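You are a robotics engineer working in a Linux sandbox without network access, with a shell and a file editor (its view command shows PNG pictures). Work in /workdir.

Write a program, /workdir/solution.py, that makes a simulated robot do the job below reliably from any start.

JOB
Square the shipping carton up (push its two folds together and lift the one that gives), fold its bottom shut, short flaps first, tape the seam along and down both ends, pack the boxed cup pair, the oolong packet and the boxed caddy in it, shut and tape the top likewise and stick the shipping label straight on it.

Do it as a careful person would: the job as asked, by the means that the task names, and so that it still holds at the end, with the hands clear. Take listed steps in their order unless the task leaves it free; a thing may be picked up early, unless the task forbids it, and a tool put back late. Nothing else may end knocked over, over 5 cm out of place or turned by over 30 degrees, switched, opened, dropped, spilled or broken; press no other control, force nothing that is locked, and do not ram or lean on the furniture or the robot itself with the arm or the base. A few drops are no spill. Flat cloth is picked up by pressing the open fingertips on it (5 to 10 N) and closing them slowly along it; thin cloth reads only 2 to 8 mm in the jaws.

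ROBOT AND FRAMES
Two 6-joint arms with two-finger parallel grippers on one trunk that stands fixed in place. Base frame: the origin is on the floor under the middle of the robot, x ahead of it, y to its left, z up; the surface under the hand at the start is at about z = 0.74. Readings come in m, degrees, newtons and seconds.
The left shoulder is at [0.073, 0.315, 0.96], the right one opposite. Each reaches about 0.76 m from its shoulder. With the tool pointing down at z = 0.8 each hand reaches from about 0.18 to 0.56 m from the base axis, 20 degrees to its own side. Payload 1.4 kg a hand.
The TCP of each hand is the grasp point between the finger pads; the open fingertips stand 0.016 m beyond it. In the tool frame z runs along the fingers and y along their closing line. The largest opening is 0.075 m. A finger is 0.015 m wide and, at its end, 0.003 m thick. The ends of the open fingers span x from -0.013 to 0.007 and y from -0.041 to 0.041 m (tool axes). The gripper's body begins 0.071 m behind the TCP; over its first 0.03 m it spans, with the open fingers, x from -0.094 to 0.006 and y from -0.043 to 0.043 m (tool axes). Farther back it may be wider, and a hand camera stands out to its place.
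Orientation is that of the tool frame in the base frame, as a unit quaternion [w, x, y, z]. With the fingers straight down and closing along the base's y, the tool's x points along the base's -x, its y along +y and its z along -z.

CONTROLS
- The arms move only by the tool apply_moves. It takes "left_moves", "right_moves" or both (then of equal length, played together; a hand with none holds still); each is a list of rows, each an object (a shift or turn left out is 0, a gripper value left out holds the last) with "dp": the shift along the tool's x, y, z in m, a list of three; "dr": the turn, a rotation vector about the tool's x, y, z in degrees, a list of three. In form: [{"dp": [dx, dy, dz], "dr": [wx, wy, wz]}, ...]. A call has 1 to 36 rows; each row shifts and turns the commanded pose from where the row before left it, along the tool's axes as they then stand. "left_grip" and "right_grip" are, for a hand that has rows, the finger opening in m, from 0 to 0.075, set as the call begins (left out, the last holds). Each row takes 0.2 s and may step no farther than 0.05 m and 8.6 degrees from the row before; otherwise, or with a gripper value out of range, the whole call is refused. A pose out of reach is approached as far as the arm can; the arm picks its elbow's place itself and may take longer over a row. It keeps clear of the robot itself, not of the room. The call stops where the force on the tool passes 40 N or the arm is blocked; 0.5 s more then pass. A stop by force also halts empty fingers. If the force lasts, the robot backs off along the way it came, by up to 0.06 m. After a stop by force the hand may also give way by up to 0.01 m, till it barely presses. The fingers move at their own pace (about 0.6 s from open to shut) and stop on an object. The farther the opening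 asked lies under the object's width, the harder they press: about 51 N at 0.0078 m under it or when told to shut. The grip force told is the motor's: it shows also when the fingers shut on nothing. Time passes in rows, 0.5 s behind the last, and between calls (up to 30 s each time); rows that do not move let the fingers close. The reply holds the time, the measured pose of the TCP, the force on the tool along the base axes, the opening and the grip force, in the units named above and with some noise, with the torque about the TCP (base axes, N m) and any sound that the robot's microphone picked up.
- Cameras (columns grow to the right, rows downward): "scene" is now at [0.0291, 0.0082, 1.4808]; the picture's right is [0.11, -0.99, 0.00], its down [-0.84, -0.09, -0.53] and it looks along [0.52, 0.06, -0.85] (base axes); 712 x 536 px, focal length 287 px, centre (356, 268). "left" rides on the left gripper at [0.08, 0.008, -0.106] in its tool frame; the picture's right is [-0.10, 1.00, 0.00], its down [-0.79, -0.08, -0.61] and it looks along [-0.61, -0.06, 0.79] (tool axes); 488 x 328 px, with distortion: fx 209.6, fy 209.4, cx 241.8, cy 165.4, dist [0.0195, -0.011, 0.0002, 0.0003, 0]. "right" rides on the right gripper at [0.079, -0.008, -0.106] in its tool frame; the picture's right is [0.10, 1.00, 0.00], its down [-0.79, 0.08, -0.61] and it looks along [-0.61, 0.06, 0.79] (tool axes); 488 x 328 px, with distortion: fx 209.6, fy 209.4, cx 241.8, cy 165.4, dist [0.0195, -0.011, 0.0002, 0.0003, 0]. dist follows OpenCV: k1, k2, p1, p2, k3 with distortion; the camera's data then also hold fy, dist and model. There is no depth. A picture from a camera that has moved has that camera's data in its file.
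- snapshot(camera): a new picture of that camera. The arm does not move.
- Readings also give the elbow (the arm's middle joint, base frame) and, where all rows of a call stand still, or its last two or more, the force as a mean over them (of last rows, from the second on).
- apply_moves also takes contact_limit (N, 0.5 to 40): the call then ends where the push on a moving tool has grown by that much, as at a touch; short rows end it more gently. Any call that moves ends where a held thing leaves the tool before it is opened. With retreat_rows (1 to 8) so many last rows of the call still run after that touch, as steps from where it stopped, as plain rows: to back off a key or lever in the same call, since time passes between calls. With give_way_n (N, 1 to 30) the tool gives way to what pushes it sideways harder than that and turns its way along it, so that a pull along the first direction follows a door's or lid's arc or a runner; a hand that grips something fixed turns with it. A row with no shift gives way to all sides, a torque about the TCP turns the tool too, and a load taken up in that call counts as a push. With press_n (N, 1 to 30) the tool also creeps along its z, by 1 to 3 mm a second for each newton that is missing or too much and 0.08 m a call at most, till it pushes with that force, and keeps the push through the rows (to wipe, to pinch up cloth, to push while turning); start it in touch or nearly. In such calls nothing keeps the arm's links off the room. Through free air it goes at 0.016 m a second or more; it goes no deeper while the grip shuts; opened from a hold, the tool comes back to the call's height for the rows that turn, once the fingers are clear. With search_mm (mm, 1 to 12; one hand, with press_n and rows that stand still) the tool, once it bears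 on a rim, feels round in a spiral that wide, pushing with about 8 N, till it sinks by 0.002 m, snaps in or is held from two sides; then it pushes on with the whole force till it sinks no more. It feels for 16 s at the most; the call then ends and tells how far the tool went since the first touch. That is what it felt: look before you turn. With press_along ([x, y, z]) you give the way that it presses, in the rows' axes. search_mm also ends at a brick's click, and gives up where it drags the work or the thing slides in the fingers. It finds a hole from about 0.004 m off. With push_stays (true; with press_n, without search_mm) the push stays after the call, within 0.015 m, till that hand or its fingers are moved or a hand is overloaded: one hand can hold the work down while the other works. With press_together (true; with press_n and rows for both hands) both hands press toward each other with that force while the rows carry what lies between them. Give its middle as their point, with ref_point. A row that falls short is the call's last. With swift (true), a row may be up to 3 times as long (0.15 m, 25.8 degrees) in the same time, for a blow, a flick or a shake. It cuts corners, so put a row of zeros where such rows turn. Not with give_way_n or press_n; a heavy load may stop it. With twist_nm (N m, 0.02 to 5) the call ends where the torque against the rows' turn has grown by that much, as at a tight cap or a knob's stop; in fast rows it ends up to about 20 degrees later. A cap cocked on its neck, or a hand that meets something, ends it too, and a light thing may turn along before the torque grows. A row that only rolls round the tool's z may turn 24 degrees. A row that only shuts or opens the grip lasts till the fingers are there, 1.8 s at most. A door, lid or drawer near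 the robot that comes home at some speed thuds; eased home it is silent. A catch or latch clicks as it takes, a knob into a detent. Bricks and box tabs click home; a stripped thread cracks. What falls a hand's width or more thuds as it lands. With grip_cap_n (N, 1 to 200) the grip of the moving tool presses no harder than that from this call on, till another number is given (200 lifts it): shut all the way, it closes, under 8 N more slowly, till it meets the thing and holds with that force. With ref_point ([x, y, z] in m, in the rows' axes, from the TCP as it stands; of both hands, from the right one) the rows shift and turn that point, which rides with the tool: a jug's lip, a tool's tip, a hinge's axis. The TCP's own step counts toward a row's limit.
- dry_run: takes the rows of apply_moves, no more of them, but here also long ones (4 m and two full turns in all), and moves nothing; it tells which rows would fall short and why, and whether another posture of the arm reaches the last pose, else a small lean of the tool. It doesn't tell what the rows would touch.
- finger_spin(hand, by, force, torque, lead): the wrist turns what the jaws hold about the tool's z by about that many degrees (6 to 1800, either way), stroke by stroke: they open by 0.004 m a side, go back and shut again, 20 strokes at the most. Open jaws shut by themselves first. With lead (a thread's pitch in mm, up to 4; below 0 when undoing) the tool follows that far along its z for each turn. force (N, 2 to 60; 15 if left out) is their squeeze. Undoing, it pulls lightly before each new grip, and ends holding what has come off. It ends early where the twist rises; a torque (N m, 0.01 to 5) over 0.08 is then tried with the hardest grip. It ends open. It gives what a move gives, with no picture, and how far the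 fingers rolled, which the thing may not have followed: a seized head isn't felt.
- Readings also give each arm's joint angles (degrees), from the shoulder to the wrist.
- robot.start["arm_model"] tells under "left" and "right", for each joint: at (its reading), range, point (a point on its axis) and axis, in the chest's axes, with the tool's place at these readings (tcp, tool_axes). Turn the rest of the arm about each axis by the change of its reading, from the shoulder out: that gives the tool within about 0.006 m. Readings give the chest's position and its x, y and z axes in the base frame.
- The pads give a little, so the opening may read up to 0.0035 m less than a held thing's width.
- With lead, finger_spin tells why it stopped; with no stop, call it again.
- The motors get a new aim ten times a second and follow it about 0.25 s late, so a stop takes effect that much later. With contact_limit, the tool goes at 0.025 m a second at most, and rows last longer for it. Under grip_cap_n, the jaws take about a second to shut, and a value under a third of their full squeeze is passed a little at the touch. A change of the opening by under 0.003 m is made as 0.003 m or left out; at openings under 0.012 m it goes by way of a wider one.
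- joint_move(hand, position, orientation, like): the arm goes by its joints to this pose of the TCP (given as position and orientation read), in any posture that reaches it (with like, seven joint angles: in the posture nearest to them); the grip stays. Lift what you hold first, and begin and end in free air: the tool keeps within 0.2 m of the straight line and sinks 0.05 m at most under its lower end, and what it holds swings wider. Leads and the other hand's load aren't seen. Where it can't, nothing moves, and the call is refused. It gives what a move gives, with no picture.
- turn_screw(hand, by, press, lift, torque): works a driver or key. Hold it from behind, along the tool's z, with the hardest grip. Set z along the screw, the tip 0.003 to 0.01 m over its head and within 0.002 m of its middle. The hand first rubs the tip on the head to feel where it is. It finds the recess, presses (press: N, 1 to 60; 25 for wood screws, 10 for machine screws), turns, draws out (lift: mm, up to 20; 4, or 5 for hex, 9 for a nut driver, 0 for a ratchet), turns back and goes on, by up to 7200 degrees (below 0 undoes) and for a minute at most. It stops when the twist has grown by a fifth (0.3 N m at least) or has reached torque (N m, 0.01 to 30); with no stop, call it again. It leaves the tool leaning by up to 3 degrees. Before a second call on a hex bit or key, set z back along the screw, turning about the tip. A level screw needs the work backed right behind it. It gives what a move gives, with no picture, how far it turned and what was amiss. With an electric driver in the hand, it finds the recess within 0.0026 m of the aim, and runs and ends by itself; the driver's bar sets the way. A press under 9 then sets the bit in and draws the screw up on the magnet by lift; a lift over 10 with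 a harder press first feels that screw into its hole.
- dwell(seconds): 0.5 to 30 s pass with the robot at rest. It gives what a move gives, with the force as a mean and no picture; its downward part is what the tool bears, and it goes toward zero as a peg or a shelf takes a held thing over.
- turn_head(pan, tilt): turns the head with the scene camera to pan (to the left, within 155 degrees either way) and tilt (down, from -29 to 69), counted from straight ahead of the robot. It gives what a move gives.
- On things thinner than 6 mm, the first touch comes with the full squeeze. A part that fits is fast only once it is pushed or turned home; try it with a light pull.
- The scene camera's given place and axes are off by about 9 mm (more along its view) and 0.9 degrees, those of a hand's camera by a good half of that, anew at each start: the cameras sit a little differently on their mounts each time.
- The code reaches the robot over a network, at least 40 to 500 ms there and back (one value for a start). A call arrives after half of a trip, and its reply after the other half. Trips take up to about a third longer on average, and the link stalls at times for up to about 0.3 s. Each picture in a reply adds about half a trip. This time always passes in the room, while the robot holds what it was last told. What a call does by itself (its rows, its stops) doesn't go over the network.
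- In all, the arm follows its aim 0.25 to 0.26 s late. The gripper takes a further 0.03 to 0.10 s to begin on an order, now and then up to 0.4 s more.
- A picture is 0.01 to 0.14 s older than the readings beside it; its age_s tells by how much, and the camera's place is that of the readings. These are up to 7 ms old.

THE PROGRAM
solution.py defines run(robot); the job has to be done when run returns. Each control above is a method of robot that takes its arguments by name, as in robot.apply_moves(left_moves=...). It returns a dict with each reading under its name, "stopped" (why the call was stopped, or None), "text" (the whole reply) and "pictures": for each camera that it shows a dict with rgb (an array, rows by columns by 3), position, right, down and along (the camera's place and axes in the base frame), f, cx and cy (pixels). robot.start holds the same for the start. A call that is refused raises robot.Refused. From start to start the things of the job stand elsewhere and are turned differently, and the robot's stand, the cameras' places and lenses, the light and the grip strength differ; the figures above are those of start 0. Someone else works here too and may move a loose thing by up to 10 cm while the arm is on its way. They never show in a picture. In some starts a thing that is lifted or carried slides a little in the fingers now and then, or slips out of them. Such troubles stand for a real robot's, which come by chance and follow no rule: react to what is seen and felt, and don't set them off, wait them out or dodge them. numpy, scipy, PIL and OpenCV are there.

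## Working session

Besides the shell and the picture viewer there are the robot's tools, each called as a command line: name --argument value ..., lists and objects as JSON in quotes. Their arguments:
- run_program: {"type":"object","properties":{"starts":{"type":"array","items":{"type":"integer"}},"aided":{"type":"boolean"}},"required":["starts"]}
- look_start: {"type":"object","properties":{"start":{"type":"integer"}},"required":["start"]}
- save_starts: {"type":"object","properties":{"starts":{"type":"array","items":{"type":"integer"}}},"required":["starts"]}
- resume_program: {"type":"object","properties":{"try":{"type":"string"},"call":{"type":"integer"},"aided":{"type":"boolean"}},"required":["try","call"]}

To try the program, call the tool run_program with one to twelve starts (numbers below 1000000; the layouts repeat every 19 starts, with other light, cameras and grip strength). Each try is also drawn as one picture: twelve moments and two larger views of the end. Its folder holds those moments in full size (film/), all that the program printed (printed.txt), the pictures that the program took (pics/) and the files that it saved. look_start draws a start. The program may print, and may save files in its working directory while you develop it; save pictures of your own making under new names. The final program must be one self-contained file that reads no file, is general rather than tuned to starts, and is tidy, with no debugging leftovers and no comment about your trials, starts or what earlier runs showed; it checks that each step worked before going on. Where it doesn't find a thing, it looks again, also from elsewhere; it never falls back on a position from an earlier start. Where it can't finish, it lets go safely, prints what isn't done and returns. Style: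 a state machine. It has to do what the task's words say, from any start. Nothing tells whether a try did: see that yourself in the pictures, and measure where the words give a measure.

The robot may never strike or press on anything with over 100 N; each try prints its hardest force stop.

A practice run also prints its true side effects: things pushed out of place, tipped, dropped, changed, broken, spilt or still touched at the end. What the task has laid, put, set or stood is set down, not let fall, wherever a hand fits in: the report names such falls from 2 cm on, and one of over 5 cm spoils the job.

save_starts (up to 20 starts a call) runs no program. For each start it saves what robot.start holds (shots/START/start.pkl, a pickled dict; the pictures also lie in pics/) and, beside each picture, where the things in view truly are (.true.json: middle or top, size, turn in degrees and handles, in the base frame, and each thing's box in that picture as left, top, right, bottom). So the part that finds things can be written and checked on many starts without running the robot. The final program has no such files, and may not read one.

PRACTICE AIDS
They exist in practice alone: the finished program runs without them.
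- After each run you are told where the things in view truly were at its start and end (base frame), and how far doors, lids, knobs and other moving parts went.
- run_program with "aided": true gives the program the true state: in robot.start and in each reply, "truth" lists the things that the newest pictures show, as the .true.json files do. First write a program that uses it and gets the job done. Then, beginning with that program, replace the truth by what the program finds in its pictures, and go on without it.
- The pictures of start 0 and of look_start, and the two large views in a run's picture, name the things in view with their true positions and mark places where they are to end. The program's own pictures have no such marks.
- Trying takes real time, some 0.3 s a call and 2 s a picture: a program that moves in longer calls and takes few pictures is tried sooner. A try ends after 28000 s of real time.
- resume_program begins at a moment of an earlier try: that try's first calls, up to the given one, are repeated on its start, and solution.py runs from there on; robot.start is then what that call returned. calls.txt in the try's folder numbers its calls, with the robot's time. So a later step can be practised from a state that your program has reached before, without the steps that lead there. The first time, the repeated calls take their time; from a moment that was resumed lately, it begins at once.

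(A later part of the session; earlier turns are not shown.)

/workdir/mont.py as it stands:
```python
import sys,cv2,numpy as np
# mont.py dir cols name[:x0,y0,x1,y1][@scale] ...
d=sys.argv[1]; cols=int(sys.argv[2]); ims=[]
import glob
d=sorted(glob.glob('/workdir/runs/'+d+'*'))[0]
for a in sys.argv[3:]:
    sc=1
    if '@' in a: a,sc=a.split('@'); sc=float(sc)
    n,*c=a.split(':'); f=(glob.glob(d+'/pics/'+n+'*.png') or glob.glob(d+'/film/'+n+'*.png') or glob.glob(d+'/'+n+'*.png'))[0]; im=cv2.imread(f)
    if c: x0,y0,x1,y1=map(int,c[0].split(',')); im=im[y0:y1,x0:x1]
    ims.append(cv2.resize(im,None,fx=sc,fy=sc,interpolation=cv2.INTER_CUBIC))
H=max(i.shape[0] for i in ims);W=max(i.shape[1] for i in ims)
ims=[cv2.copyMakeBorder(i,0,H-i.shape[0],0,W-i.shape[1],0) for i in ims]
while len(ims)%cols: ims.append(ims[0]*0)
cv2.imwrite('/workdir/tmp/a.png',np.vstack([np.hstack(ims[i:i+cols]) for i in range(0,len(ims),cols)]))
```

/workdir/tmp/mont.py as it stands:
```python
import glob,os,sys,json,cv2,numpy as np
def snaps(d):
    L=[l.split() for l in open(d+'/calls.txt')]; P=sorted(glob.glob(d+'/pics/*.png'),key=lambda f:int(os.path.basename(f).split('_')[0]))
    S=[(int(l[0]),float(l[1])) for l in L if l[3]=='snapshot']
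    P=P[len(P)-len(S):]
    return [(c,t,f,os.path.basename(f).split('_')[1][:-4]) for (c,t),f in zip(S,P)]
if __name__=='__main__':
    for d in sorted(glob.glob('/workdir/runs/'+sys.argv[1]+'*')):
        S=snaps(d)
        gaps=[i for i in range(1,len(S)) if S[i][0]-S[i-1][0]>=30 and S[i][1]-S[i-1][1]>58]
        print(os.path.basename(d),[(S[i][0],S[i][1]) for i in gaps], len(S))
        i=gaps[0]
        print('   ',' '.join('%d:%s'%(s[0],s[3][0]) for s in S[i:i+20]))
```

```bash
cd /workdir; cat src/p9_job.py
```

```text
# ---------------------------------------------------------------- the job

SQUARE_ON = (0, 8, -8, 16)                     # headings of the carton for squaring and folding, best first

# The roller's way for taping: place along the seam, height, lean of the gun, push along the seam and downward, step.
TAIL = -.044
TAPE_UP = ((-.1145, TAIL, 0, 0, 0, .006), (-.1145, TAIL, 0, 5, 0, .006), (-.1145, -.018, 0, 4.5, 0, .006))
TAPE_ON = ((-.1145, .003, 0, 2.5, 0, .005), (-.11, .016, 0, 1, 0, .005), (-.09, .022, 0, 0, 0, .005),
           (-.088, .0175, 0, 0, 7, .006), (-.05, .0175, 2, 0, 8, .008), (-.015, .0175, 5, 0, 8, .008))
TAPE_OFF = ((.02, .0175, 18, 0, 7, .008), (.05, .0175, 30, 0, 7, .008), (.08, .0175, 42, 0, 7, .008),
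            (.092, .0175, 45, 0, 6, .004), (.105, .0175, 48, 0, 3, .004), (.118, .014, 50, 0, 1, .005))
TAPE_ROUND = ((.124, -.002, 52, 0, 0, .005), (.1145, -.006, 54, -4, 0, .006), (.1145, -.018, 54, -4.5, 0, .005))
TAPE_DOWN = ((.1145, TAIL, 54, -4.5, 0, .006),)


class Job(Worker):
    """The state machine.  Each state is a method that returns the next state, or raises Setback to be tried again."""

    TRIES = 4
    STEPS = {'survey': 'finding the things', 'square': 'squaring the carton', 'fold_bottom': 'folding the bottom',
             'tape_bottom': 'taping the bottom', 'pack': 'packing', 'fold_top': 'folding the top',
             'tape_top': 'taping the top', 'label': 'labelling', 'tidy': 'putting the tape gun back'}

    def __init__(self, robot):
        super().__init__(robot)
        self.state, self.setbacks = 'survey', collections.Counter()
        self.gun_home, self.jammed = None, False
        self.packed = {}

    def run(self):
        while self.state != 'done':
            self.troubles = self.setbacks[self.state]
            try:
                self.put_back()
                self.state = getattr(self, self.state)()
                self.plan.movable = set(GOODS)
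            except Exception as trouble:
                print(f'{self.STEPS[self.state]}: {trouble}')
                self.setbacks[self.state] += getattr(trouble, 'weight', 1)
                self.back_off(trouble)
                if self.setbacks[self.state] >= self.TRIES:
                    return self.give_up()
        print('the carton is packed, taped and labelled')

    def attempt(self, step, *arguments, **options):
        with contextlib.suppress(Setback, self.arms.robot.Refused):
            step(*arguments, **options)

    def back_off(self, trouble):
        """Stop pushing and draw the hands back a little."""
        for h, arm in self.arms.arm.items():
            if h in self.held and arm.load is None:
                self.lose(h)
            place, R = arm.aim
            self.attempt(self.arms.move, h, push=np.zeros(3), rows=2)
            self.attempt(self.arms.move, h, (place - .02 * R[:, 2] + .04 * UPWARD, R))
        if not isinstance(trouble, Mishap):
            self.lost.add('carton')

    def put_back(self):
        """Set down what the hands still hold, where it was taken."""
        for h, (thing, _) in list(self.held.items()):
            self.attempt(self.park, OTHER[h])
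            self.put(h, thing.pose)

    def give_up(self):
        self.attempt(self.put_back)
        for h, (thing, _) in list(self.held.items()):
            now = self.in_hand(h)
            pose, _ = self.setting(h, frame(*now.pose[0][:2], now.yaw, thing.pose[0][2]))
            self.attempt(self.arms.move, h, pose, contact_limit=12)
            self.let_go(h, now.pose)
            self.attempt(self.arms.move, h, grip=.075, rows=3)
        if self.bench:
            if self.state != 'tidy':
                self.attempt(self.tidy)
            self.attempt(self.park)
        print('not done:', ', '.join(list(self.STEPS.values())[list(self.STEPS).index(self.state):]))

    def survey(self):
        self.bench = Bench(self.eyes, *self.eyes.calibrate())
        self.plan = Planner(self.eyes, self.bench)
        self.gun_home = self.bench.things['tape gun'].pose
        return 'square'

    # ---- squaring

    def lower_wall(self, site):
        return on(site, frame(0, Carton.V * cos(self.carton.shape[0]), 0, TABLE))

    def squaring(self, site):
        wall = self.lower_wall(site)
        yield {'left': stop_pose(wall, .02, .008), 'right': nudging(wall, 2, .012)}
        yield {'left': stop_pose(wall), 'right': fork(wall, 90)}
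        yield {'left': stop_pose(wall, .012, .029)}
        yield {'right': fork(wall, 140)}
        yield from (self.spindle(wall, MIDDLE[0] - TABLE, SPIN[0], out) for out in (0, .025))
        yield placed(wall, vec(*[(x, .11 + z, z + .01, .01) for x in np.linspace(-.12, .12, 7) for z in (0, .045, .09)]))

    def gauge(self):
        """Measure the angle between the walls, which only shows from the sides."""
        if not self.see('carton', self.watch(self.carton.pose[0]), 2):
            self.find('carton')

    def square(self):
        self.look_round()
        if not self.carton.flat:
            self.gauge()
        if self.carton.shape[0] < 86:
            self.prepare(self.squaring, SQUARE_ON)
            if self.carton.flat:
                self.raise_walls(self.pop_open(), 60)
            else:
                self.raise_walls(self.take_fold(), self.carton.shape[0])
            self.gauge()
        if not 86 - 2 * self.troubles <= self.carton.shape[0] < 102:
            raise Setback('the carton is not square')
        return 'fold_bottom'

    def squeeze(self, wall, angle, right, force, **how):
        """Bring the right hand to a pose, while both hands push the folds toward each other."""
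        push = force * wall[1] @ unit((0, Carton.U + Carton.V * cos(angle), -Carton.V * sin(angle)))
        self.arms.go({'left': stop_pose(wall), 'right': right}, rows=3,
                     push={'left': (*-push[:2] * max(0, 1 - 3 / force), -8), 'right': push}, **how)

    def meet_folds(self, higher):
        """Set the left fingertips on the table at the flat carton, and push it against them with the right ones.

        The carton only gives if it is pushed at the height of its creases, and it rocks if the right fold is pushed down.
        Gives the frame of the lower long wall as each hand has felt it.
        """
        arms = self.arms

        def beside(lift):
            wall = self.lower_wall(self.site)
            return {'left': stop_pose(wall, lift, .004), 'right': nudging(wall, 2, .012, lift + higher)}

        def felt(hand, pose):
            return shifted(wall, wall[1] @ ((arms[hand].pose[0] - pose[0]) @ wall[1] * (0, 1, 1)))

        self.approach('carton', lambda: beside(.025), dict.fromkeys(HANDS, 0))
        wall = self.lower_wall(self.site)
        arms.go(beside(0), step=.006)
        arms.move('left', rows=3, push=-7 * UPWARD)
        gap = (arms['left'].pose[0] - stop_pose(wall)[0]) @ wall[1][:, 1]
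        goal, off = nudging(wall, 2, -gap - .001, higher), 0
        for _ in range(5):
            arms.move('right', raised(nudging(wall, 2, .013, higher), -off), push=np.zeros(3), rows=2)
            arms.move('right', raised(goal, -off), step=.0025)
            arms.stay(rows=4, push={'left': wall[1] @ (0, -3, -7), 'right': wall[1] @ (0, 6, .5)})
            error = arms['right'].pose[0][2] - goal[0][2]
            off += error
            if abs(error) < .002:
                break
        return {'left': felt('left', stop_pose(wall)), 'right': felt('right', nudging(wall, 2))}

    def pop_open(self):
        """Squeeze the flat carton's folds and lift the right one.  Gives the frame of the wall that stays on the table."""
        felt = self.meet_folds((.0035, .005, .002)[round(self.troubles / Mishap.weight) % 3])
        if np.linalg.norm(felt['left'][0] - felt['right'][0]) > .016:
            raise Mishap('the fingertips have missed the folds')

        def lift(*stages):
            for angle, force in stages:
                self.squeeze(felt['left'], angle, nudging(felt['right'], angle), force)

        lift((8, 10))
        flat = self.span()
        lift((8, 14), (9, 17), (14, 14), (22, 12), (32, 10))
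        if not .006 < flat - self.span() < .026:
            lift((20, 6), (8, 4), (2, 2))
            raise Mishap('the carton has not opened')
        lift((45, 6), (60, 4))
        return felt['left']

    def take_fold(self):
        """Take a half open carton by its folds.  Gives the frame of the wall that lies on the table."""
        def beside(back):
            wall, angle = self.lower_wall(self.site), self.carton.shape[0]
            return {'left': stop_pose(wall, back / 2, .004), 'right': fork(wall, angle, back)}

        self.approach('carton', lambda: beside(.04), {'left': 0, 'right': .035})
        self.arms.go(beside(0), step=.007)
        return self.lower_wall(self.site)

    def raise_walls(self, wall, start):
        """With the upper fold between the right fingers, bend the walls beyond square and ease them back."""
        arms = self.arms
        for angle, force in ((45, 6), (60, 4), (75, 3), (90, 3), (110, 2)):
            if angle > start:
                self.squeeze(wall, angle, fork(wall, angle), force, grip={'right': .035})
        arms.go({'left': stop_pose(wall, .012, .029), 'right': fork(wall, 118)}, push={'left': np.zeros(3), 'right': -5 * UPWARD})
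        arms.move('left', on(wall, tips((0, .215, .137), Ry(-18) @ Rx(-25) @ DOWN)), step=.025)
        arms.move('right', *[fork(wall, a) for a in np.linspace(118, 136, 5)], push=-3 * UPWARD)
        arms.wait(1.5 if start < 75 else .5)
        arms.move('right', *[fork(wall, a) for a in np.linspace(130, 88, 6)], push=np.zeros(3))
        arms.move('right', fork(wall, 88, .05))
        self.expect(carton_pose(frame(*wall[0][:2], heading(wall[1][:, 0])), 0), [88] + [0] * 8)

    # ---- folding

    def folding(self, site):
        turns = 3 if self.carton.taped else 1
        deck, (first, second) = self.deck(site, turns), HANDS if turns == 1 else HANDS[::-1]
        for poses in ({first: blade(first, -.022, .14, .058, 10, .075, 0), second: blade(second, -.018, .14, .058, 15, 0, 0)},
                      {first: blade(first, -.022, .1, 0, 15, .075), second: blade(second, .034, .1, 0)},
                      {first: blade(first, -.022, .1, 0, 66, .024)}, {first: near_flap(first, 5)},
                      {first: near_flap(first, 91), second: far_flap(second, -15, .13)}, {second: far_flap(second, 86)}):
            yield {h: on(deck, pose) for h, pose in poses.items()}
        yield placed(deck, FOOTPRINT + (0, 0, Carton.FLAP, .01))
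        arm = self.arms[first]
        yield .6 + arm.leeway(arm.strained(arm.ik(on(deck, near_flap(first, 91)))[0], -14 * UPWARD)) / .02

    def fold_bottom(self):
        if self.turns == 0 and self.carton.shape[0] < 78:
            return 'square'
        while self.turns != 1:
            self.roll(self.folding, SQUARE_ON, -1 if self.turns else 1)
        if self.carton.limp and self.carton.shape[0] < 82:
            self.slide(self.site)
        self.fold_flaps(*HANDS)
        return 'tape_bottom'

    def fold_top(self):
        self.fold_flaps(*HANDS[::-1])
        return 'tape_top'

    def bend_flaps(self, left, right, far, near):
        end = self.turns // 2
        self.bench.things['carton'] = self.carton.folded(end, left, right, *((near, far) if end else (far, near)))

    def find_deck(self, hand):
        if not self.see('carton', self.views(hand)):
            raise Setback('the carton has slid from under the hand')
        return self.deck()

    def fold_flaps(self, first, second):
        """Fold both short flaps in, then the near long flap, then the far one."""
        arms = self.arms
        self.prepare(self.folding, SQUARE_ON)
        bends = self.carton.shape[1:].reshape(2, 4)[self.turns // 2]
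        if bends.max() < 30 and (self.jammed or bends[2:].max() > 3.5):
            self.spread_flaps()

        def blades(y, z, roll=10, back=0.):
            return {first: on(self.deck(), blade(first, -.022, y, z, roll, .075, back)),
                    second: on(self.deck(), blade(second, -.018, y, z, 15, 0, back))}

        self.approach('carton', lambda: blades(.135, .058), {first: .075, second: 0})
        deck = self.deck()
        inward = {h: deck[1] @ v for h, v in mirrored(0, -2, -1).items()}
        for way in (((.1, .058), (.08, .055)), ((.07, .051), (.055, .037))):
            arms.go(*[blades(*place) for place in way], step=.01, push=inward)
            if max(np.linalg.norm((arms[h].pose[0] - arms[h].aim[0])[:2]) for h in HANDS) > .022:
                arms.go(blades(.135, .06), push=dict.fromkeys(HANDS, np.zeros(3)))
                self.jammed = True
                raise Setback('the short flaps have jammed')
        arms.go(blades(.052, .012), blades(.1, 0, 15, .04), step=.01, push=dict.fromkeys(HANDS, -8 * UPWARD))

        # The second hand changes to the far side of its flap, to make room for the near long flap.
        for places, push in ((((-.018, .06, .035, 0), (.008, .075, .055, 0), (.034, .07, .052, 0)), 0),
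                             (((.034, .055, .03, 0), (.034, .1, 0, .04)), -8)):
            arms.move(second, *[on(deck, blade(second, x, y, z, back=back)) for x, y, z, back in places], push=push * UPWARD)

        # The first hand rolls, so that its upper finger leans the near long flap over its short flap, and leaves.
        for roll, width in ((30, .067), (45, .05), (58, .034), (66, .024)):
            arms.move(first, on(deck, blade(first, -.022, .1, 0, roll, width)), rows=3, grip=width)
        arms.wait(4)
        arms.go({first: on(deck, blade(first, -.027, .1, .003, 35, .07)), second: arms[second].aim}, rows=3, grip={first: .07},
                push={first: np.zeros(3), second: -12 * UPWARD})
        arms.move(first, *[on(deck, blade(first, -.027, y, z, 30, .07)) for y, z in ((.12, .02), (.165, .045))])
        self.bend_flaps(95, 95, 0, 27)

        arms.travel({first: on(deck, near_flap(first, 0))}, self.bench.room(), {first: 0})
        arms.settle(first)
        deck = self.find_deck(first)
        self.push_flap(first, -1, lambda bend: on(deck, near_flap(first, bend)), 25, 76)
        arms.stay(push={first: -9 * UPWARD, second: np.zeros(3)})
        arms.move(second, *[shifted(arms[second].aim, deck[1] @ (.005, SIDE[second] * y, z))
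                            for y, z in ((.002, .035), (.07, .07))])
        arms.move(first, on(deck, near_flap(first, 91)), step=.01, push=-12 * UPWARD)
        self.bend_flaps(90, 90, 0, 90)

        if arms[first].pose[0][2] < arms[first].aim[0][2] - .02:
            raise Setback('the fingertips have slid off the near flap')
        deck = self.find_deck(second)
        arms.move(second, *[on(deck, far_flap(second, -15, y)) for y in (.13, .06)], step=.02)
        arms.settle(second)
        self.push_flap(second, 1, lambda bend: on(deck, far_flap(second, bend)), 0, 86)
        arms.wait(8)
        arms.go(*[{first: on(deck, near_flap(first, bend)), second: on(deck, far_flap(second, bend))} for bend in (70, 45, 30)],
< truncated lines 293-338 >
        def with_gun():
            for left, places in ((holding_down(0), ((.1145, TAIL, 54), (.124, .002, 52), (.105, .0175, 48), (.15, -.04, 35))),
                                 (bridging(0), ((-.15, 0, 3), (-.132, TAIL, 0), (-.015, .0175, 5)))):
                for place in places:
                    F = on(deck, roller(*place))
                    yield from (Gun(F), {'left': on(deck, left), 'right': on(F, TAPING_GRIP)}, placed(F, GUN_DOTS))
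            yield {'left': on(deck, bridging(.075))}
            yield {'right': on(on(deck, roller(.16, .05, 20)), TAPING_GRIP)}

        yield with_gun(), self.plan.work_room('tape gun')
        carton = self.carton_room(site)
        for lift in (0, .055):
            yield carton.gap(np.vstack(arm.ball_groups(arm.ik(raised(on(gun.pose, TAPING_GRIP), lift))[0], .05))) / .02

    def tape_bottom(self):
        if self.turns != 1:
            return 'fold_bottom'
        self.tape_seam()
        return 'pack'

    def tape_top(self):
        self.tape_seam()
        return 'label'

    def tape_seam(self):
        """Tape up the right end, along the seam and down the left end, while the left hand holds the flaps shut."""
        arms, drift = self.arms, np.zeros(3)
        self.prepare(self.taping, (55, 60, 50, 45, 65, 40), with_gun=True)
        self.take('right', 'tape gun', TAPING_GRIP)

        def gun_at(*place):
            return on(on(self.deck(), shifted(roller(*place), -drift)), self.held['right'][1])

        def run(way):
            """Wherever the roller does not press, its aim is moved against its drift.  Gives how much too high it ends."""
            for y, z, lean, along, down, step in way:
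                free = vec(1, not along, not down)
                drift[:] *= free
                if not arms.move('right', gun_at(y, z, lean), step=step, rows=3, push=deck[1] @ (0, along, -down)):
                    raise Setback('the tape gun was stopped')
                off = on(inverse(deck), self.in_hand('right').pose)[0] - (0, y, z)
                drift[:] = np.clip(drift + .6 * free * off, -.012, .012)
            return off[2]

        self.travel({'right': gun_at(-.15, 0, 3)})
        self.approach('carton', lambda: {'left': on(self.deck(), bridging(.075))}, {'left': .07})
        for z, width, force in ((.032, .07, 3), (.018, .05, 9), (.006, .035, 15)):
            arms.move('left', on(self.deck(), bridging(z)), step=.007, grip=width, push=-force * UPWARD)
        sprung = self.carton.shape
        try:
            self.bend_flaps(90, 90, 90, 90)
            self.see('carton', self.views('right'))
            self.check_hold('right', 'left')
        finally:
            self.expect(self.carton.pose, sprung)
        if apart(self.held['right'][1], self.taken['right'], .012, 6) > 1 + self.troubles / 2:
            raise Mishap('the tape gun has slid in the fingers')
        arms['right'].point, deck = inverse(self.held['right'][1])[0], self.deck()
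        for _ in range(3):
            arms.move('right', gun_at(-.132, TAIL, 0))
            arms.settle('right')
            arms.heard.clear()
            run(TAPE_UP)
            if 'rip' in arms.heard:
                break
            arms.move('right', gun_at(-.15, -.018, 0), push=np.zeros(3))
        else:
            raise Setback('the tape does not stick')
        run(TAPE_ON)
        arms.move('left', shifted(arms['left'].aim, deck[1] @ (0, .02, .025)), push=np.zeros(3))
        arms.move('left', (arms['left'].aim[0] + deck[1] @ (.05, 0, 0), on(deck, holding_down(0))[1]),
                  on(deck, holding_down(.03)), step=.025, grip=0)
        arms.settle('left')
        arms.move('left', on(deck, holding_down(.006)), step=.008)
        for force in (7, 13):
            arms.move('left', rows=2, push=-force * UPWARD)
        run(TAPE_OFF)
        for _ in range(3):
            if run(TAPE_ROUND) < .012:
                break
        for _ in range(3):
            if run(TAPE_DOWN) < .007:
                break
        for lean in (45, 37, 30, 24):
            arms.heard.clear()
            arms.move('right', gun_at(*TAPE_DOWN[0][:2], lean), turn=3, push=deck[1] @ (0, -3, 0))
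            if 'snap' in arms.heard:
                break
        arms.move('right', gun_at(.15, -.04, lean), step=.01, push=np.zeros(3))
        self.bend_flaps(90, 90, 90, 90)
        arms.move('left', on(deck, holding_down(.05)), push=np.zeros(3))
        self.park('left')
        arms.move('right', gun_at(.16, .05, 20))
        self.put('right', self.held['right'][0].pose)
        self.check_tape()

    def check_tape(self):
        """Look for tape along the seam and on both ends, if need be from a second side."""
        views = []
        for elevation, azimuth in ((35, 100), (22, 70)):
            views += self.watch(self.deck()[0], elevation, azimuth)
            if not self.see('carton', views):
                raise Setback('the flaps are not shut')
            deck = self.deck()
            marks = {'the seam': tape_marks(views, raised(deck, LID), np.arange(-.09, .1, .01))}
            for h, s in SIDE.items():
                wall = on(deck, (vec(0, s * END, 0), Rx(-90 * s)))
                marks[f'the {h} end'] = tape_marks(views, wall, s * np.arange(.004, .03, .003))
            bare = [name for name, rows in marks.items() if rows.sum() < .8 * len(rows)]
            if not bare and min(map(len, marks.values())) > 3:
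                break
        if bare:
            raise Setback('tape is missing on ' + ' and '.join(bare))
        self.carton.taped += 1

    # ---- packing

    def slot(self, name, site):
        """The pose of the hand that sets a good down in the carton."""
        y, z, azimuth, tilt, aside = PACKING[name]
        return on(site, (vec(0, y + aside, TABLE + 2 * Carton.BOARD + z + GOODS[name][1][2] + .005), pointing(azimuth, tilt)))

    def over_slot(self, name, pose):
        """That pose lifted till the good is above the flaps, and tilted if the arm needs it."""
        lifted = raised(pose, 2 * Carton.WALL + Carton.FLAP + .01 - PACKING[name][1])
        return self.arms['left'].nearest(lambda tilt, _: on(lifted, (np.zeros(3), Ry(tilt))), (2, 0), need=4)

    def packing(self, site):
        carton = self.carton.at(carton_pose(site, 3))
        yield from ({'left': raised(self.slot(name, site), .12)} for name in GOODS)
        for name in GOODS:
            yield carton
            yield {'left': raised(self.slot(name, site), .005)}
        yield from ({'left': self.over_slot(name, self.slot(name, site))} for name in GOODS)
        name = list(GOODS)[len(self.packed)]
        yield max(.3, self.plan.packing_grip(name, self.bench.room('carton', *GOODS) + carton.boxes())[1])

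    def pack(self):
        yaws = (-10, 0, -20, -30)
        while self.turns < 3:
            self.roll(*((lambda site: self.gripping(site, 2), (0, 10, -10)) if self.turns < 2 else (self.packing, yaws)))
        for name in list(GOODS)[len(self.packed):]:
            if name in self.lost and self.fallen_in(name) and not self.fetch(name):
                continue
            for enough in (.3, .3, .2, 0):
                self.prepare(self.packing, yaws)
                grip, ease = self.plan.packing_grip(name)
                if ease >= enough and not self.bench.things[name].toppled:
                    break
                self.move_aside(name, self.packing_space())
            else:
                raise Setback(f'there is no room to take the {name}')
            self.pack_good(name, grip)
        return 'fold_top'

    def packing_space(self):
        return self.plan.judge(self.packing(self.site), self.bench.room('carton', *GOODS))[1]

    def contents(self):
        return [good.at(on(self.site, good.pose)) for good in self.packed.values()]

    def count_in(self, name):
        """Note a good as packed, with its place in the carton."""
        good = self.bench.things[name]
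        self.packed[name], self.bench.things[name] = good.at(on(inverse(self.site), good.pose)), None

    def pack_good(self, name, grip):
        arms = self.arms
        self.take('left', name, grip)

        def place():
            return on(self.slot(name, self.site), inverse(grip))

        def tool(lift):
            return raised(on(place(), self.held['left'][1]), lift)

        top = self.over_slot(name, tool(0))
        self.travel({'left': top})
        self.check_hold('left')
        self.see('carton', self.views('left'))
        arms.move('left', tool(.035))
        arms.settle('left')
        pose = tool(.005)
        arms.move('left', pose, step=.005)
        self.let_go('left', place())
        arms.move('left', grip=min(.075, arms['left'].width + .012), rows=3)
        arms.move('left', raised(pose, .1), top)
        view = self.eyes.look('left')
        coloured, visible = overlap(self.bench.things[name], view, [self.carton.near_side(view)])
        if coloured < .45 or visible < .1:
            self.lost.add(name)
            raise Mishap(f'the {name} is not in its place')
        self.count_in(name)

    def fallen_in(self, name):
        """Whether a lost good is seen inside the carton."""
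        self.park()
        self.see('carton', self.views())
        self.travel({'left': self.over_slot(name, self.slot(name, self.site))}, {'left': .075})
        view, best = self.eyes.look('left'), None
        for level in [TABLE + 2 * Carton.BOARD] + [below.pose[0][2] + below.half[2] for below in self.contents()]:
            good = find_good(name, view, [self.carton.near_side(view)], level)
            if good is None or (abs(on(inverse(self.site), good.pose)[0][:2]) > (Carton.V, Carton.U)).any():
                continue
            core = placed(good.pose, good.dots() * (.8, .8, .6, 0))
            if all(Room(other.boxes()).gap(core) > 0 for other in self.contents()) and (not best or good.match > best.match):
                best = self.bench.things[name] = good
        return best is not None

    def fetch(self, name):
        """Lift a fallen good out of the carton, to pack it anew.  False if the hand does not fit in and the good may stay."""
        good = self.bench.things[name]
        grip, ease = self.plan.inner_grip(name, self.contents())
        if ease > -.3:
            place = self.plan.parking(good, grip, self.packing_space())
            self.take('left', name, grip)
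            self.lost.discard(name)
            self.put('left', place)
            return True
        if good.pose[0][2] + good.half[2] > self.deck()[0][2] - Carton.BOARD:
            raise Setback(f'the {name} has fallen into the carton and stands out of it')
        print(f'the {name} has fallen into the carton where the hand does not fit in')
        self.lost.discard(name)
        self.count_in(name)
        return False

    # ---- the label

    def labelling(self, site):
        deck = self.deck(site)
        yield {'right': on(deck, laying(35, z=.03))}
        yield {'right': on(deck, laying(4, -.06, .03)), 'left': on(deck, rubbing(.03, .04))}
        yield {'left': on(deck, rubbing(-.04, 0))}
        yield Room(Gun(self.gun_home).boxes()).gap(placed(site, FOOTPRINT + (0, 0, .78, 0))) / .03

    def label(self):
        self.prepare(self.labelling, (5, -3, 13, 21))
        self.peel_label()
        self.stick_label(self.aim_label())
        label = Thing('label', 'white', on(self.deck(), frame(LABEL_X, 0, 90, LID)), [LABEL])
        views = self.watch(self.deck()[0], 50)
        self.see('carton', views)
        label = fit(label, views, label.on_table(15, 8))
        if label.match < .5 or abs(wrap(label.yaw - self.carton.yaw, 90)) > 5:
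            print('not done: the label is not seen to lie straight on the carton')
        return 'tidy'

    def peel_label(self):
        """Pinch the label's free end and draw it off the feeder."""
        arms, label = self.arms, label_on(self.bench.things['label feeder'])

        def pinch(x, z):
            return on(label.pose, tips((x - .052, 0, z), pinching(0, 25)))

        self.travel({'right': pinch(-.025, 0)}, {'right': .03})
        arms.settle('right')
        arms.move('right', pinch(.014, -.001), step=.005)
        arms.settle('right')
        arms.move('right', grip=0, rows=5, grip_cap_n=15)
        for x, z, step in ((.004, .015, .004), (-.02, .04, .006), (-.08, .07, .01)):
            arms.move('right', pinch(x, z), step=step)
        if overlap(label.at(shifted(label.pose, .02 * label.pose[1][:, 0])), self.eyes.look())[0] > .45:
            raise Setback('the label has stayed on the feeder')

    def aim_label(self):
        """Hold the label over the carton.  Gives the deck frame, shifted and turned against the way it sits in the fingers."""
        arms, label = self.arms, Thing('label', 'white', HANGING, [LABEL])
        arms['right'].load = placed(HANGING, label.dots()) + (0, 0, 0, .015)
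        try:
            self.travel({'right': on(self.deck(), laying(35, z=.03))})
        finally:
            arms['right'].load = None
        arms.settle('right')
        views, label = self.views('right'), label.at(on(arms['right'].aim, HANGING))
        self.see('carton', views)
        if overlap(label, views[0])[0] < .3:
            raise Setback('the label is not in the fingers')
        found = fit(label, views[:1], vec(5, 6, 2, 3, 3, 5), reach=.015)
        off, skew = on(inverse(label.pose), found.pose) if found.match > .6 else BASE
        return on(self.deck(), on(frame(LABEL_X + off[1], 0, -rotvec(skew)[2]), frame(-LABEL_X, 0, 0)))

    def stick_label(self, aimed):
        """Lay the label down from its free end, hold it with the left hand while the right lets go, and press it on."""
        arms, deck = self.arms, self.deck()
        arms.move('right', on(aimed, laying(35, z=.03)))
        arms.settle('right')
        arms.move('right', *[on(aimed, laying(angle)) for angle in (35, 28, 20, 12, 4)], step=.005)
        self.travel({'left': on(deck, rubbing(.03, .035))}, {'left': .03})
        arms.settle('left')
        arms.move('left', on(deck, rubbing(.03, .002)), step=.008)
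        arms.move('left', on(deck, rubbing(.03, 0)), rows=3, push=-6 * UPWARD)
        arms.move('right', on(aimed, laying(4, z=.005)), rows=3, grip=.014)
        arms.move('right', on(aimed, laying(4, -.02, .004)), step=.004)
        arms.move('right', on(aimed, laying(4, -.06, .03)))
        for y in (.01, -.015, -.04):
            arms.move('left', raised(arms['left'].aim, .012), on(deck, rubbing(y, .012)), push=np.zeros(3))
            arms.move('left', on(deck, rubbing(y, 0)), rows=4, hold=2, push=-6 * UPWARD)
        arms.move('left', on(deck, rubbing(0, .06)), push=np.zeros(3))

    def tidy(self):
        self.look_round()
        if apart(self.bench.things['tape gun'].pose, self.gun_home, .015, 8) > 1:
            self.move_gun(self.gun_home)
        self.park()
        return 'done'


def run(robot):
    Job(robot).run()
```

```bash
cd /workdir; cat > tmp/mont2.py <<'EOF'
import sys; sys.path.insert(0,'/workdir/tmp')
from mont import *
run=sys.argv[1]; which=int(sys.argv[2]); lo,hi=int(sys.argv[3]),int(sys.argv[4])
rows=[]
for d in sorted(glob.glob('/workdir/runs/'+run+'*'))[lo:hi]:
    S=snaps(d)
    gaps=[i for i in range(1,len(S)) if S[i][0]-S[i-1][0]>=30 and S[i][1]-S[i-1][1]>58]
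    i=gaps[which]
    ims=[]
    # first s,l,r triple after the taping
    for k in range(i,len(S)-2):
        if [s[3][0] for s in S[k:k+3]]==['s','l','r']: break
    for s in S[k+1:k+3]:
        im=cv2.imread(s[2]); im=im[20:250,110:380]
        ims.append(im)
    im=np.hstack(ims); cv2.putText(im,os.path.basename(d)[-4:],(4,16),0,.6,(0,255,255),2); rows.append(im)
while len(rows)%3: rows.append(rows[0]*0)
cv2.imwrite('/workdir/tmp/a.png',np.vstack([np.hstack(rows[i:i+3]) for i in range(0,len(rows),3)]))
EOF
python3 tmp/mont2.py 102 0 0 12; cp tmp/a.png tmp/b.png; python3 tmp/mont2.py 102 -1 0 12
```

```text
(no output)
```

View /workdir/tmp/b.png

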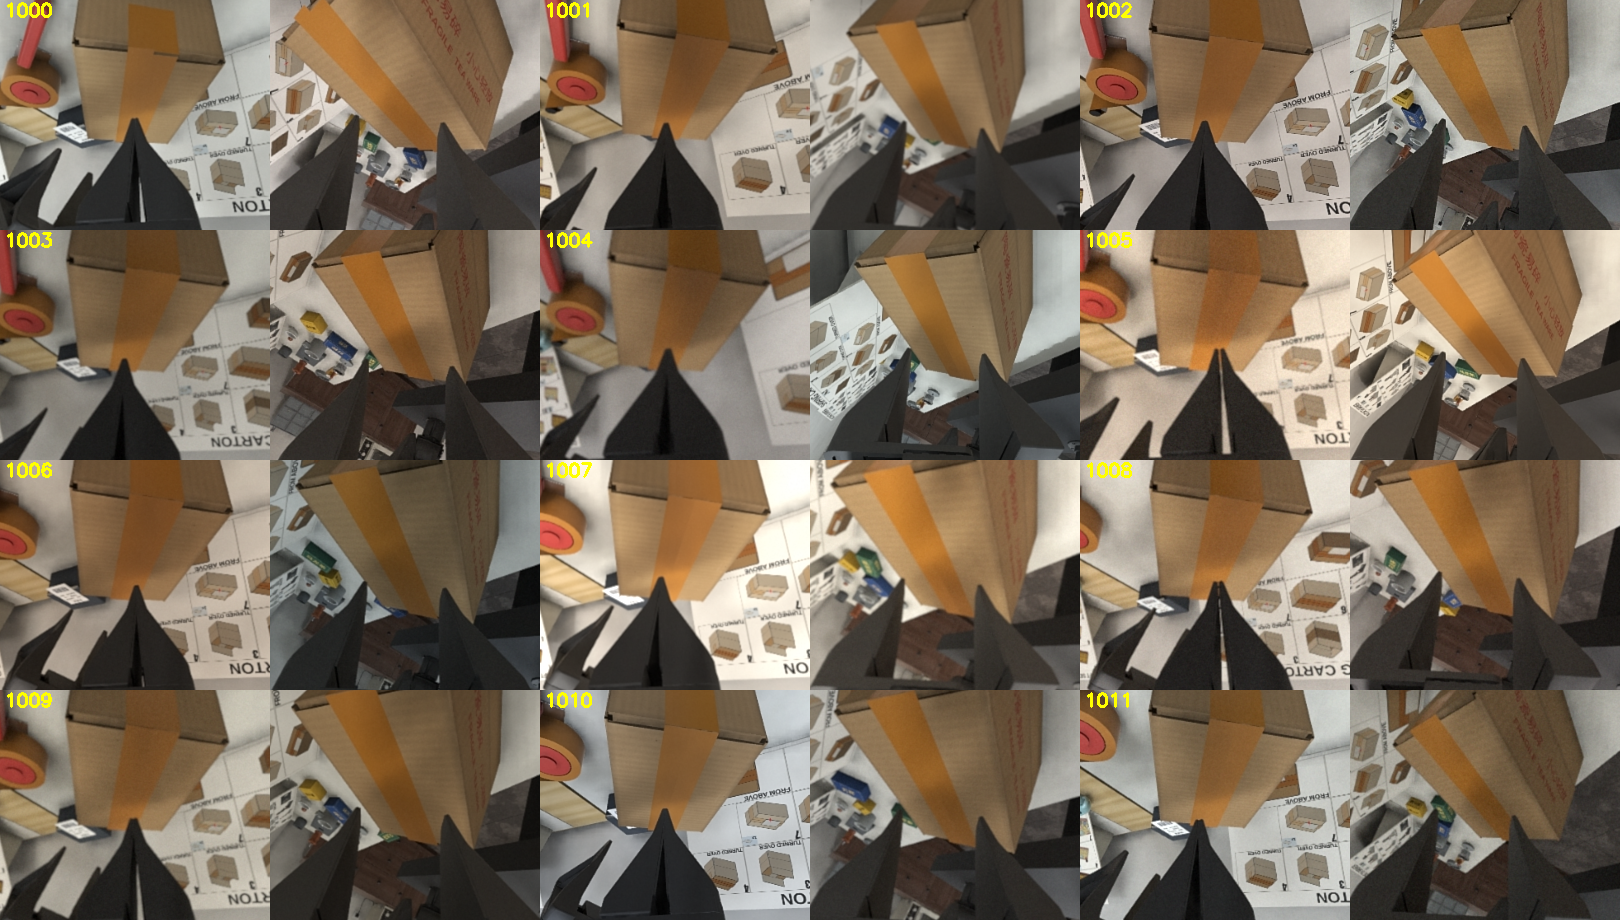

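View /workdir/tmp/a.png

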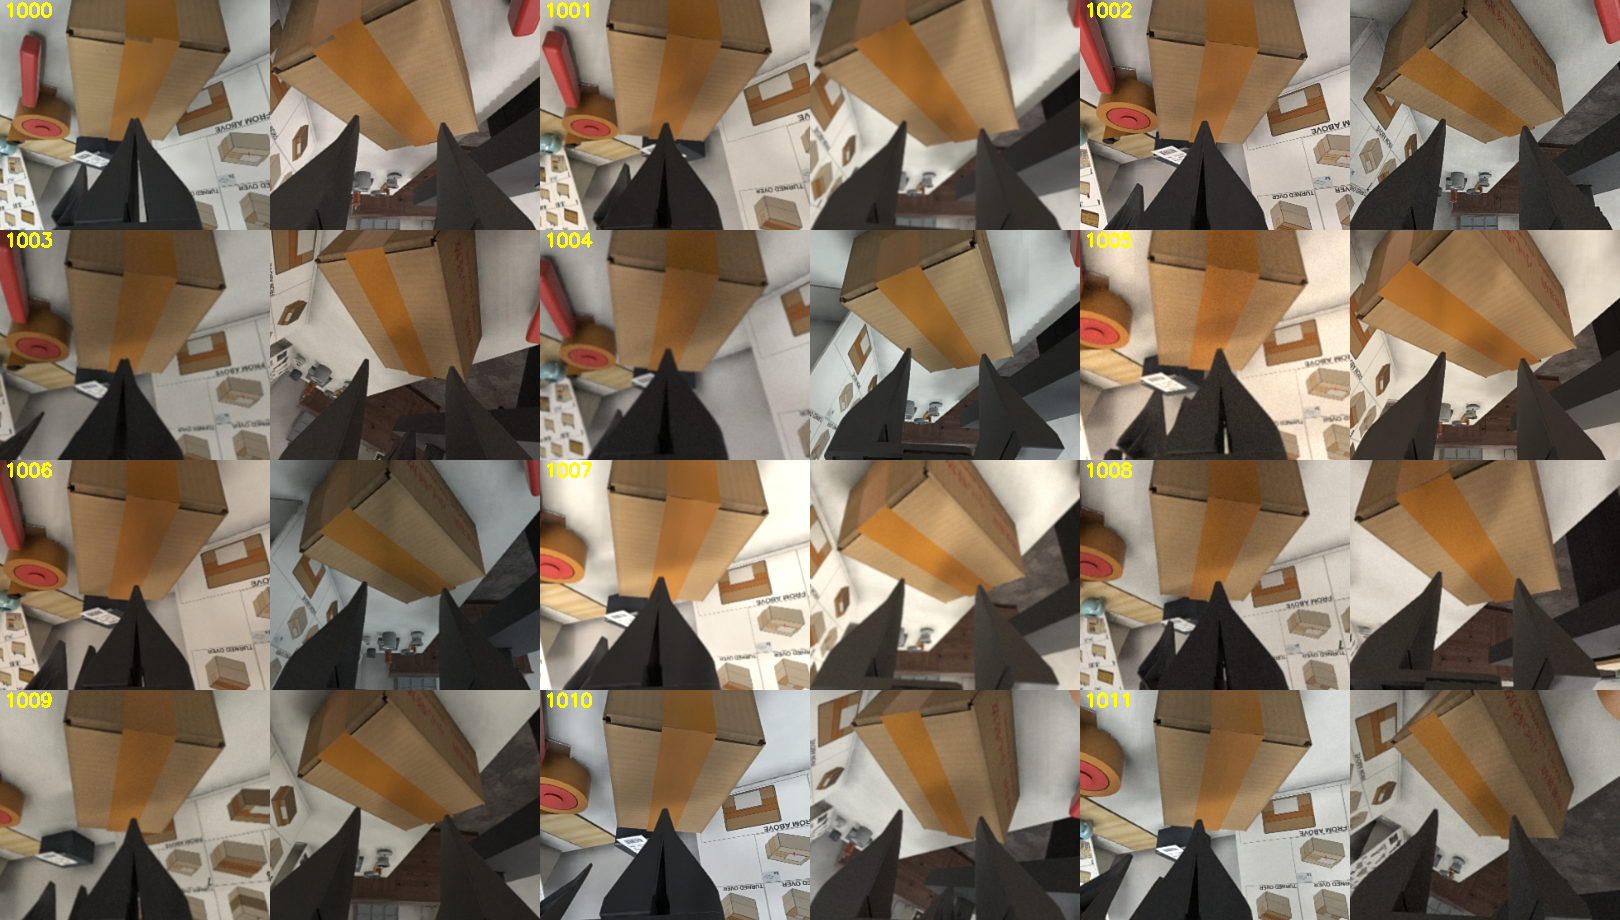

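```bash
cd /workdir; cat > tmp/mont3.py <<'EOF'
import sys; sys.path.insert(0,'/workdir/tmp')
from mont import *
run=sys.argv[1]
rows=[];rows2=[]
for d in sorted(glob.glob('/workdir/runs/'+run+'*')):
    S=snaps(d)
    gaps=[i for i in range(1,len(S)) if S[i][0]-S[i-1][0]>=30 and S[i][1]-S[i-1][1]>58]
    a,b=gaps[0],gaps[-1]
    # left pictures alone (the check after each good)
    L=[k for k in range(a,b) if S[k][3]=='left' and S[k][0]-S[k-1][0]>=5 and S[k+1][0]-S[k][0]>=2]
    print(os.path.basename(d),[S[k][0] for k in L])
    im=cv2.imread(S[L[-1]][2])[0:260,90:400]; cv2.putText(im,os.path.basename(d)[-4:],(4,16),0,.6,(0,255,255),2); rows.append(im)
    k=[k for k in range(b,len(S)-2) if [s[3][0] for s in S[k:k+3]]==['s','l','r']][-1]
    im=cv2.imread(S[k+1][2])[0:260,90:400]; cv2.putText(im,os.path.basename(d)[-4:],(4,16),0,.6,(0,255,255),2); rows2.append(im)
for R,n in ((rows,'a'),(rows2,'b')):
    while len(R)%4: R.append(R[0]*0)
    cv2.imwrite('/workdir/tmp/%s.png'%n,np.vstack([np.hstack(R[i:i+4]) for i in range(0,len(R),4)]))
EOF
python3 tmp/mont3.py 102
```

```text
102_start1000 [637, 661, 708]
102_start1001 [494, 519, 544]
102_start1002 [478, 502, 550]
102_start1003 [734, 758, 782]
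102_start1004 [572, 596, 643]
102_start1005 [582, 621, 646]
102_start1006 [518, 565, 589]
102_start1007 [564, 611, 658]
102_start1008 [511, 535, 559]
102_start1009 [505, 529, 576]
102_start1010 [651, 675, 722]
102_start1011 [478, 525, 572]
```

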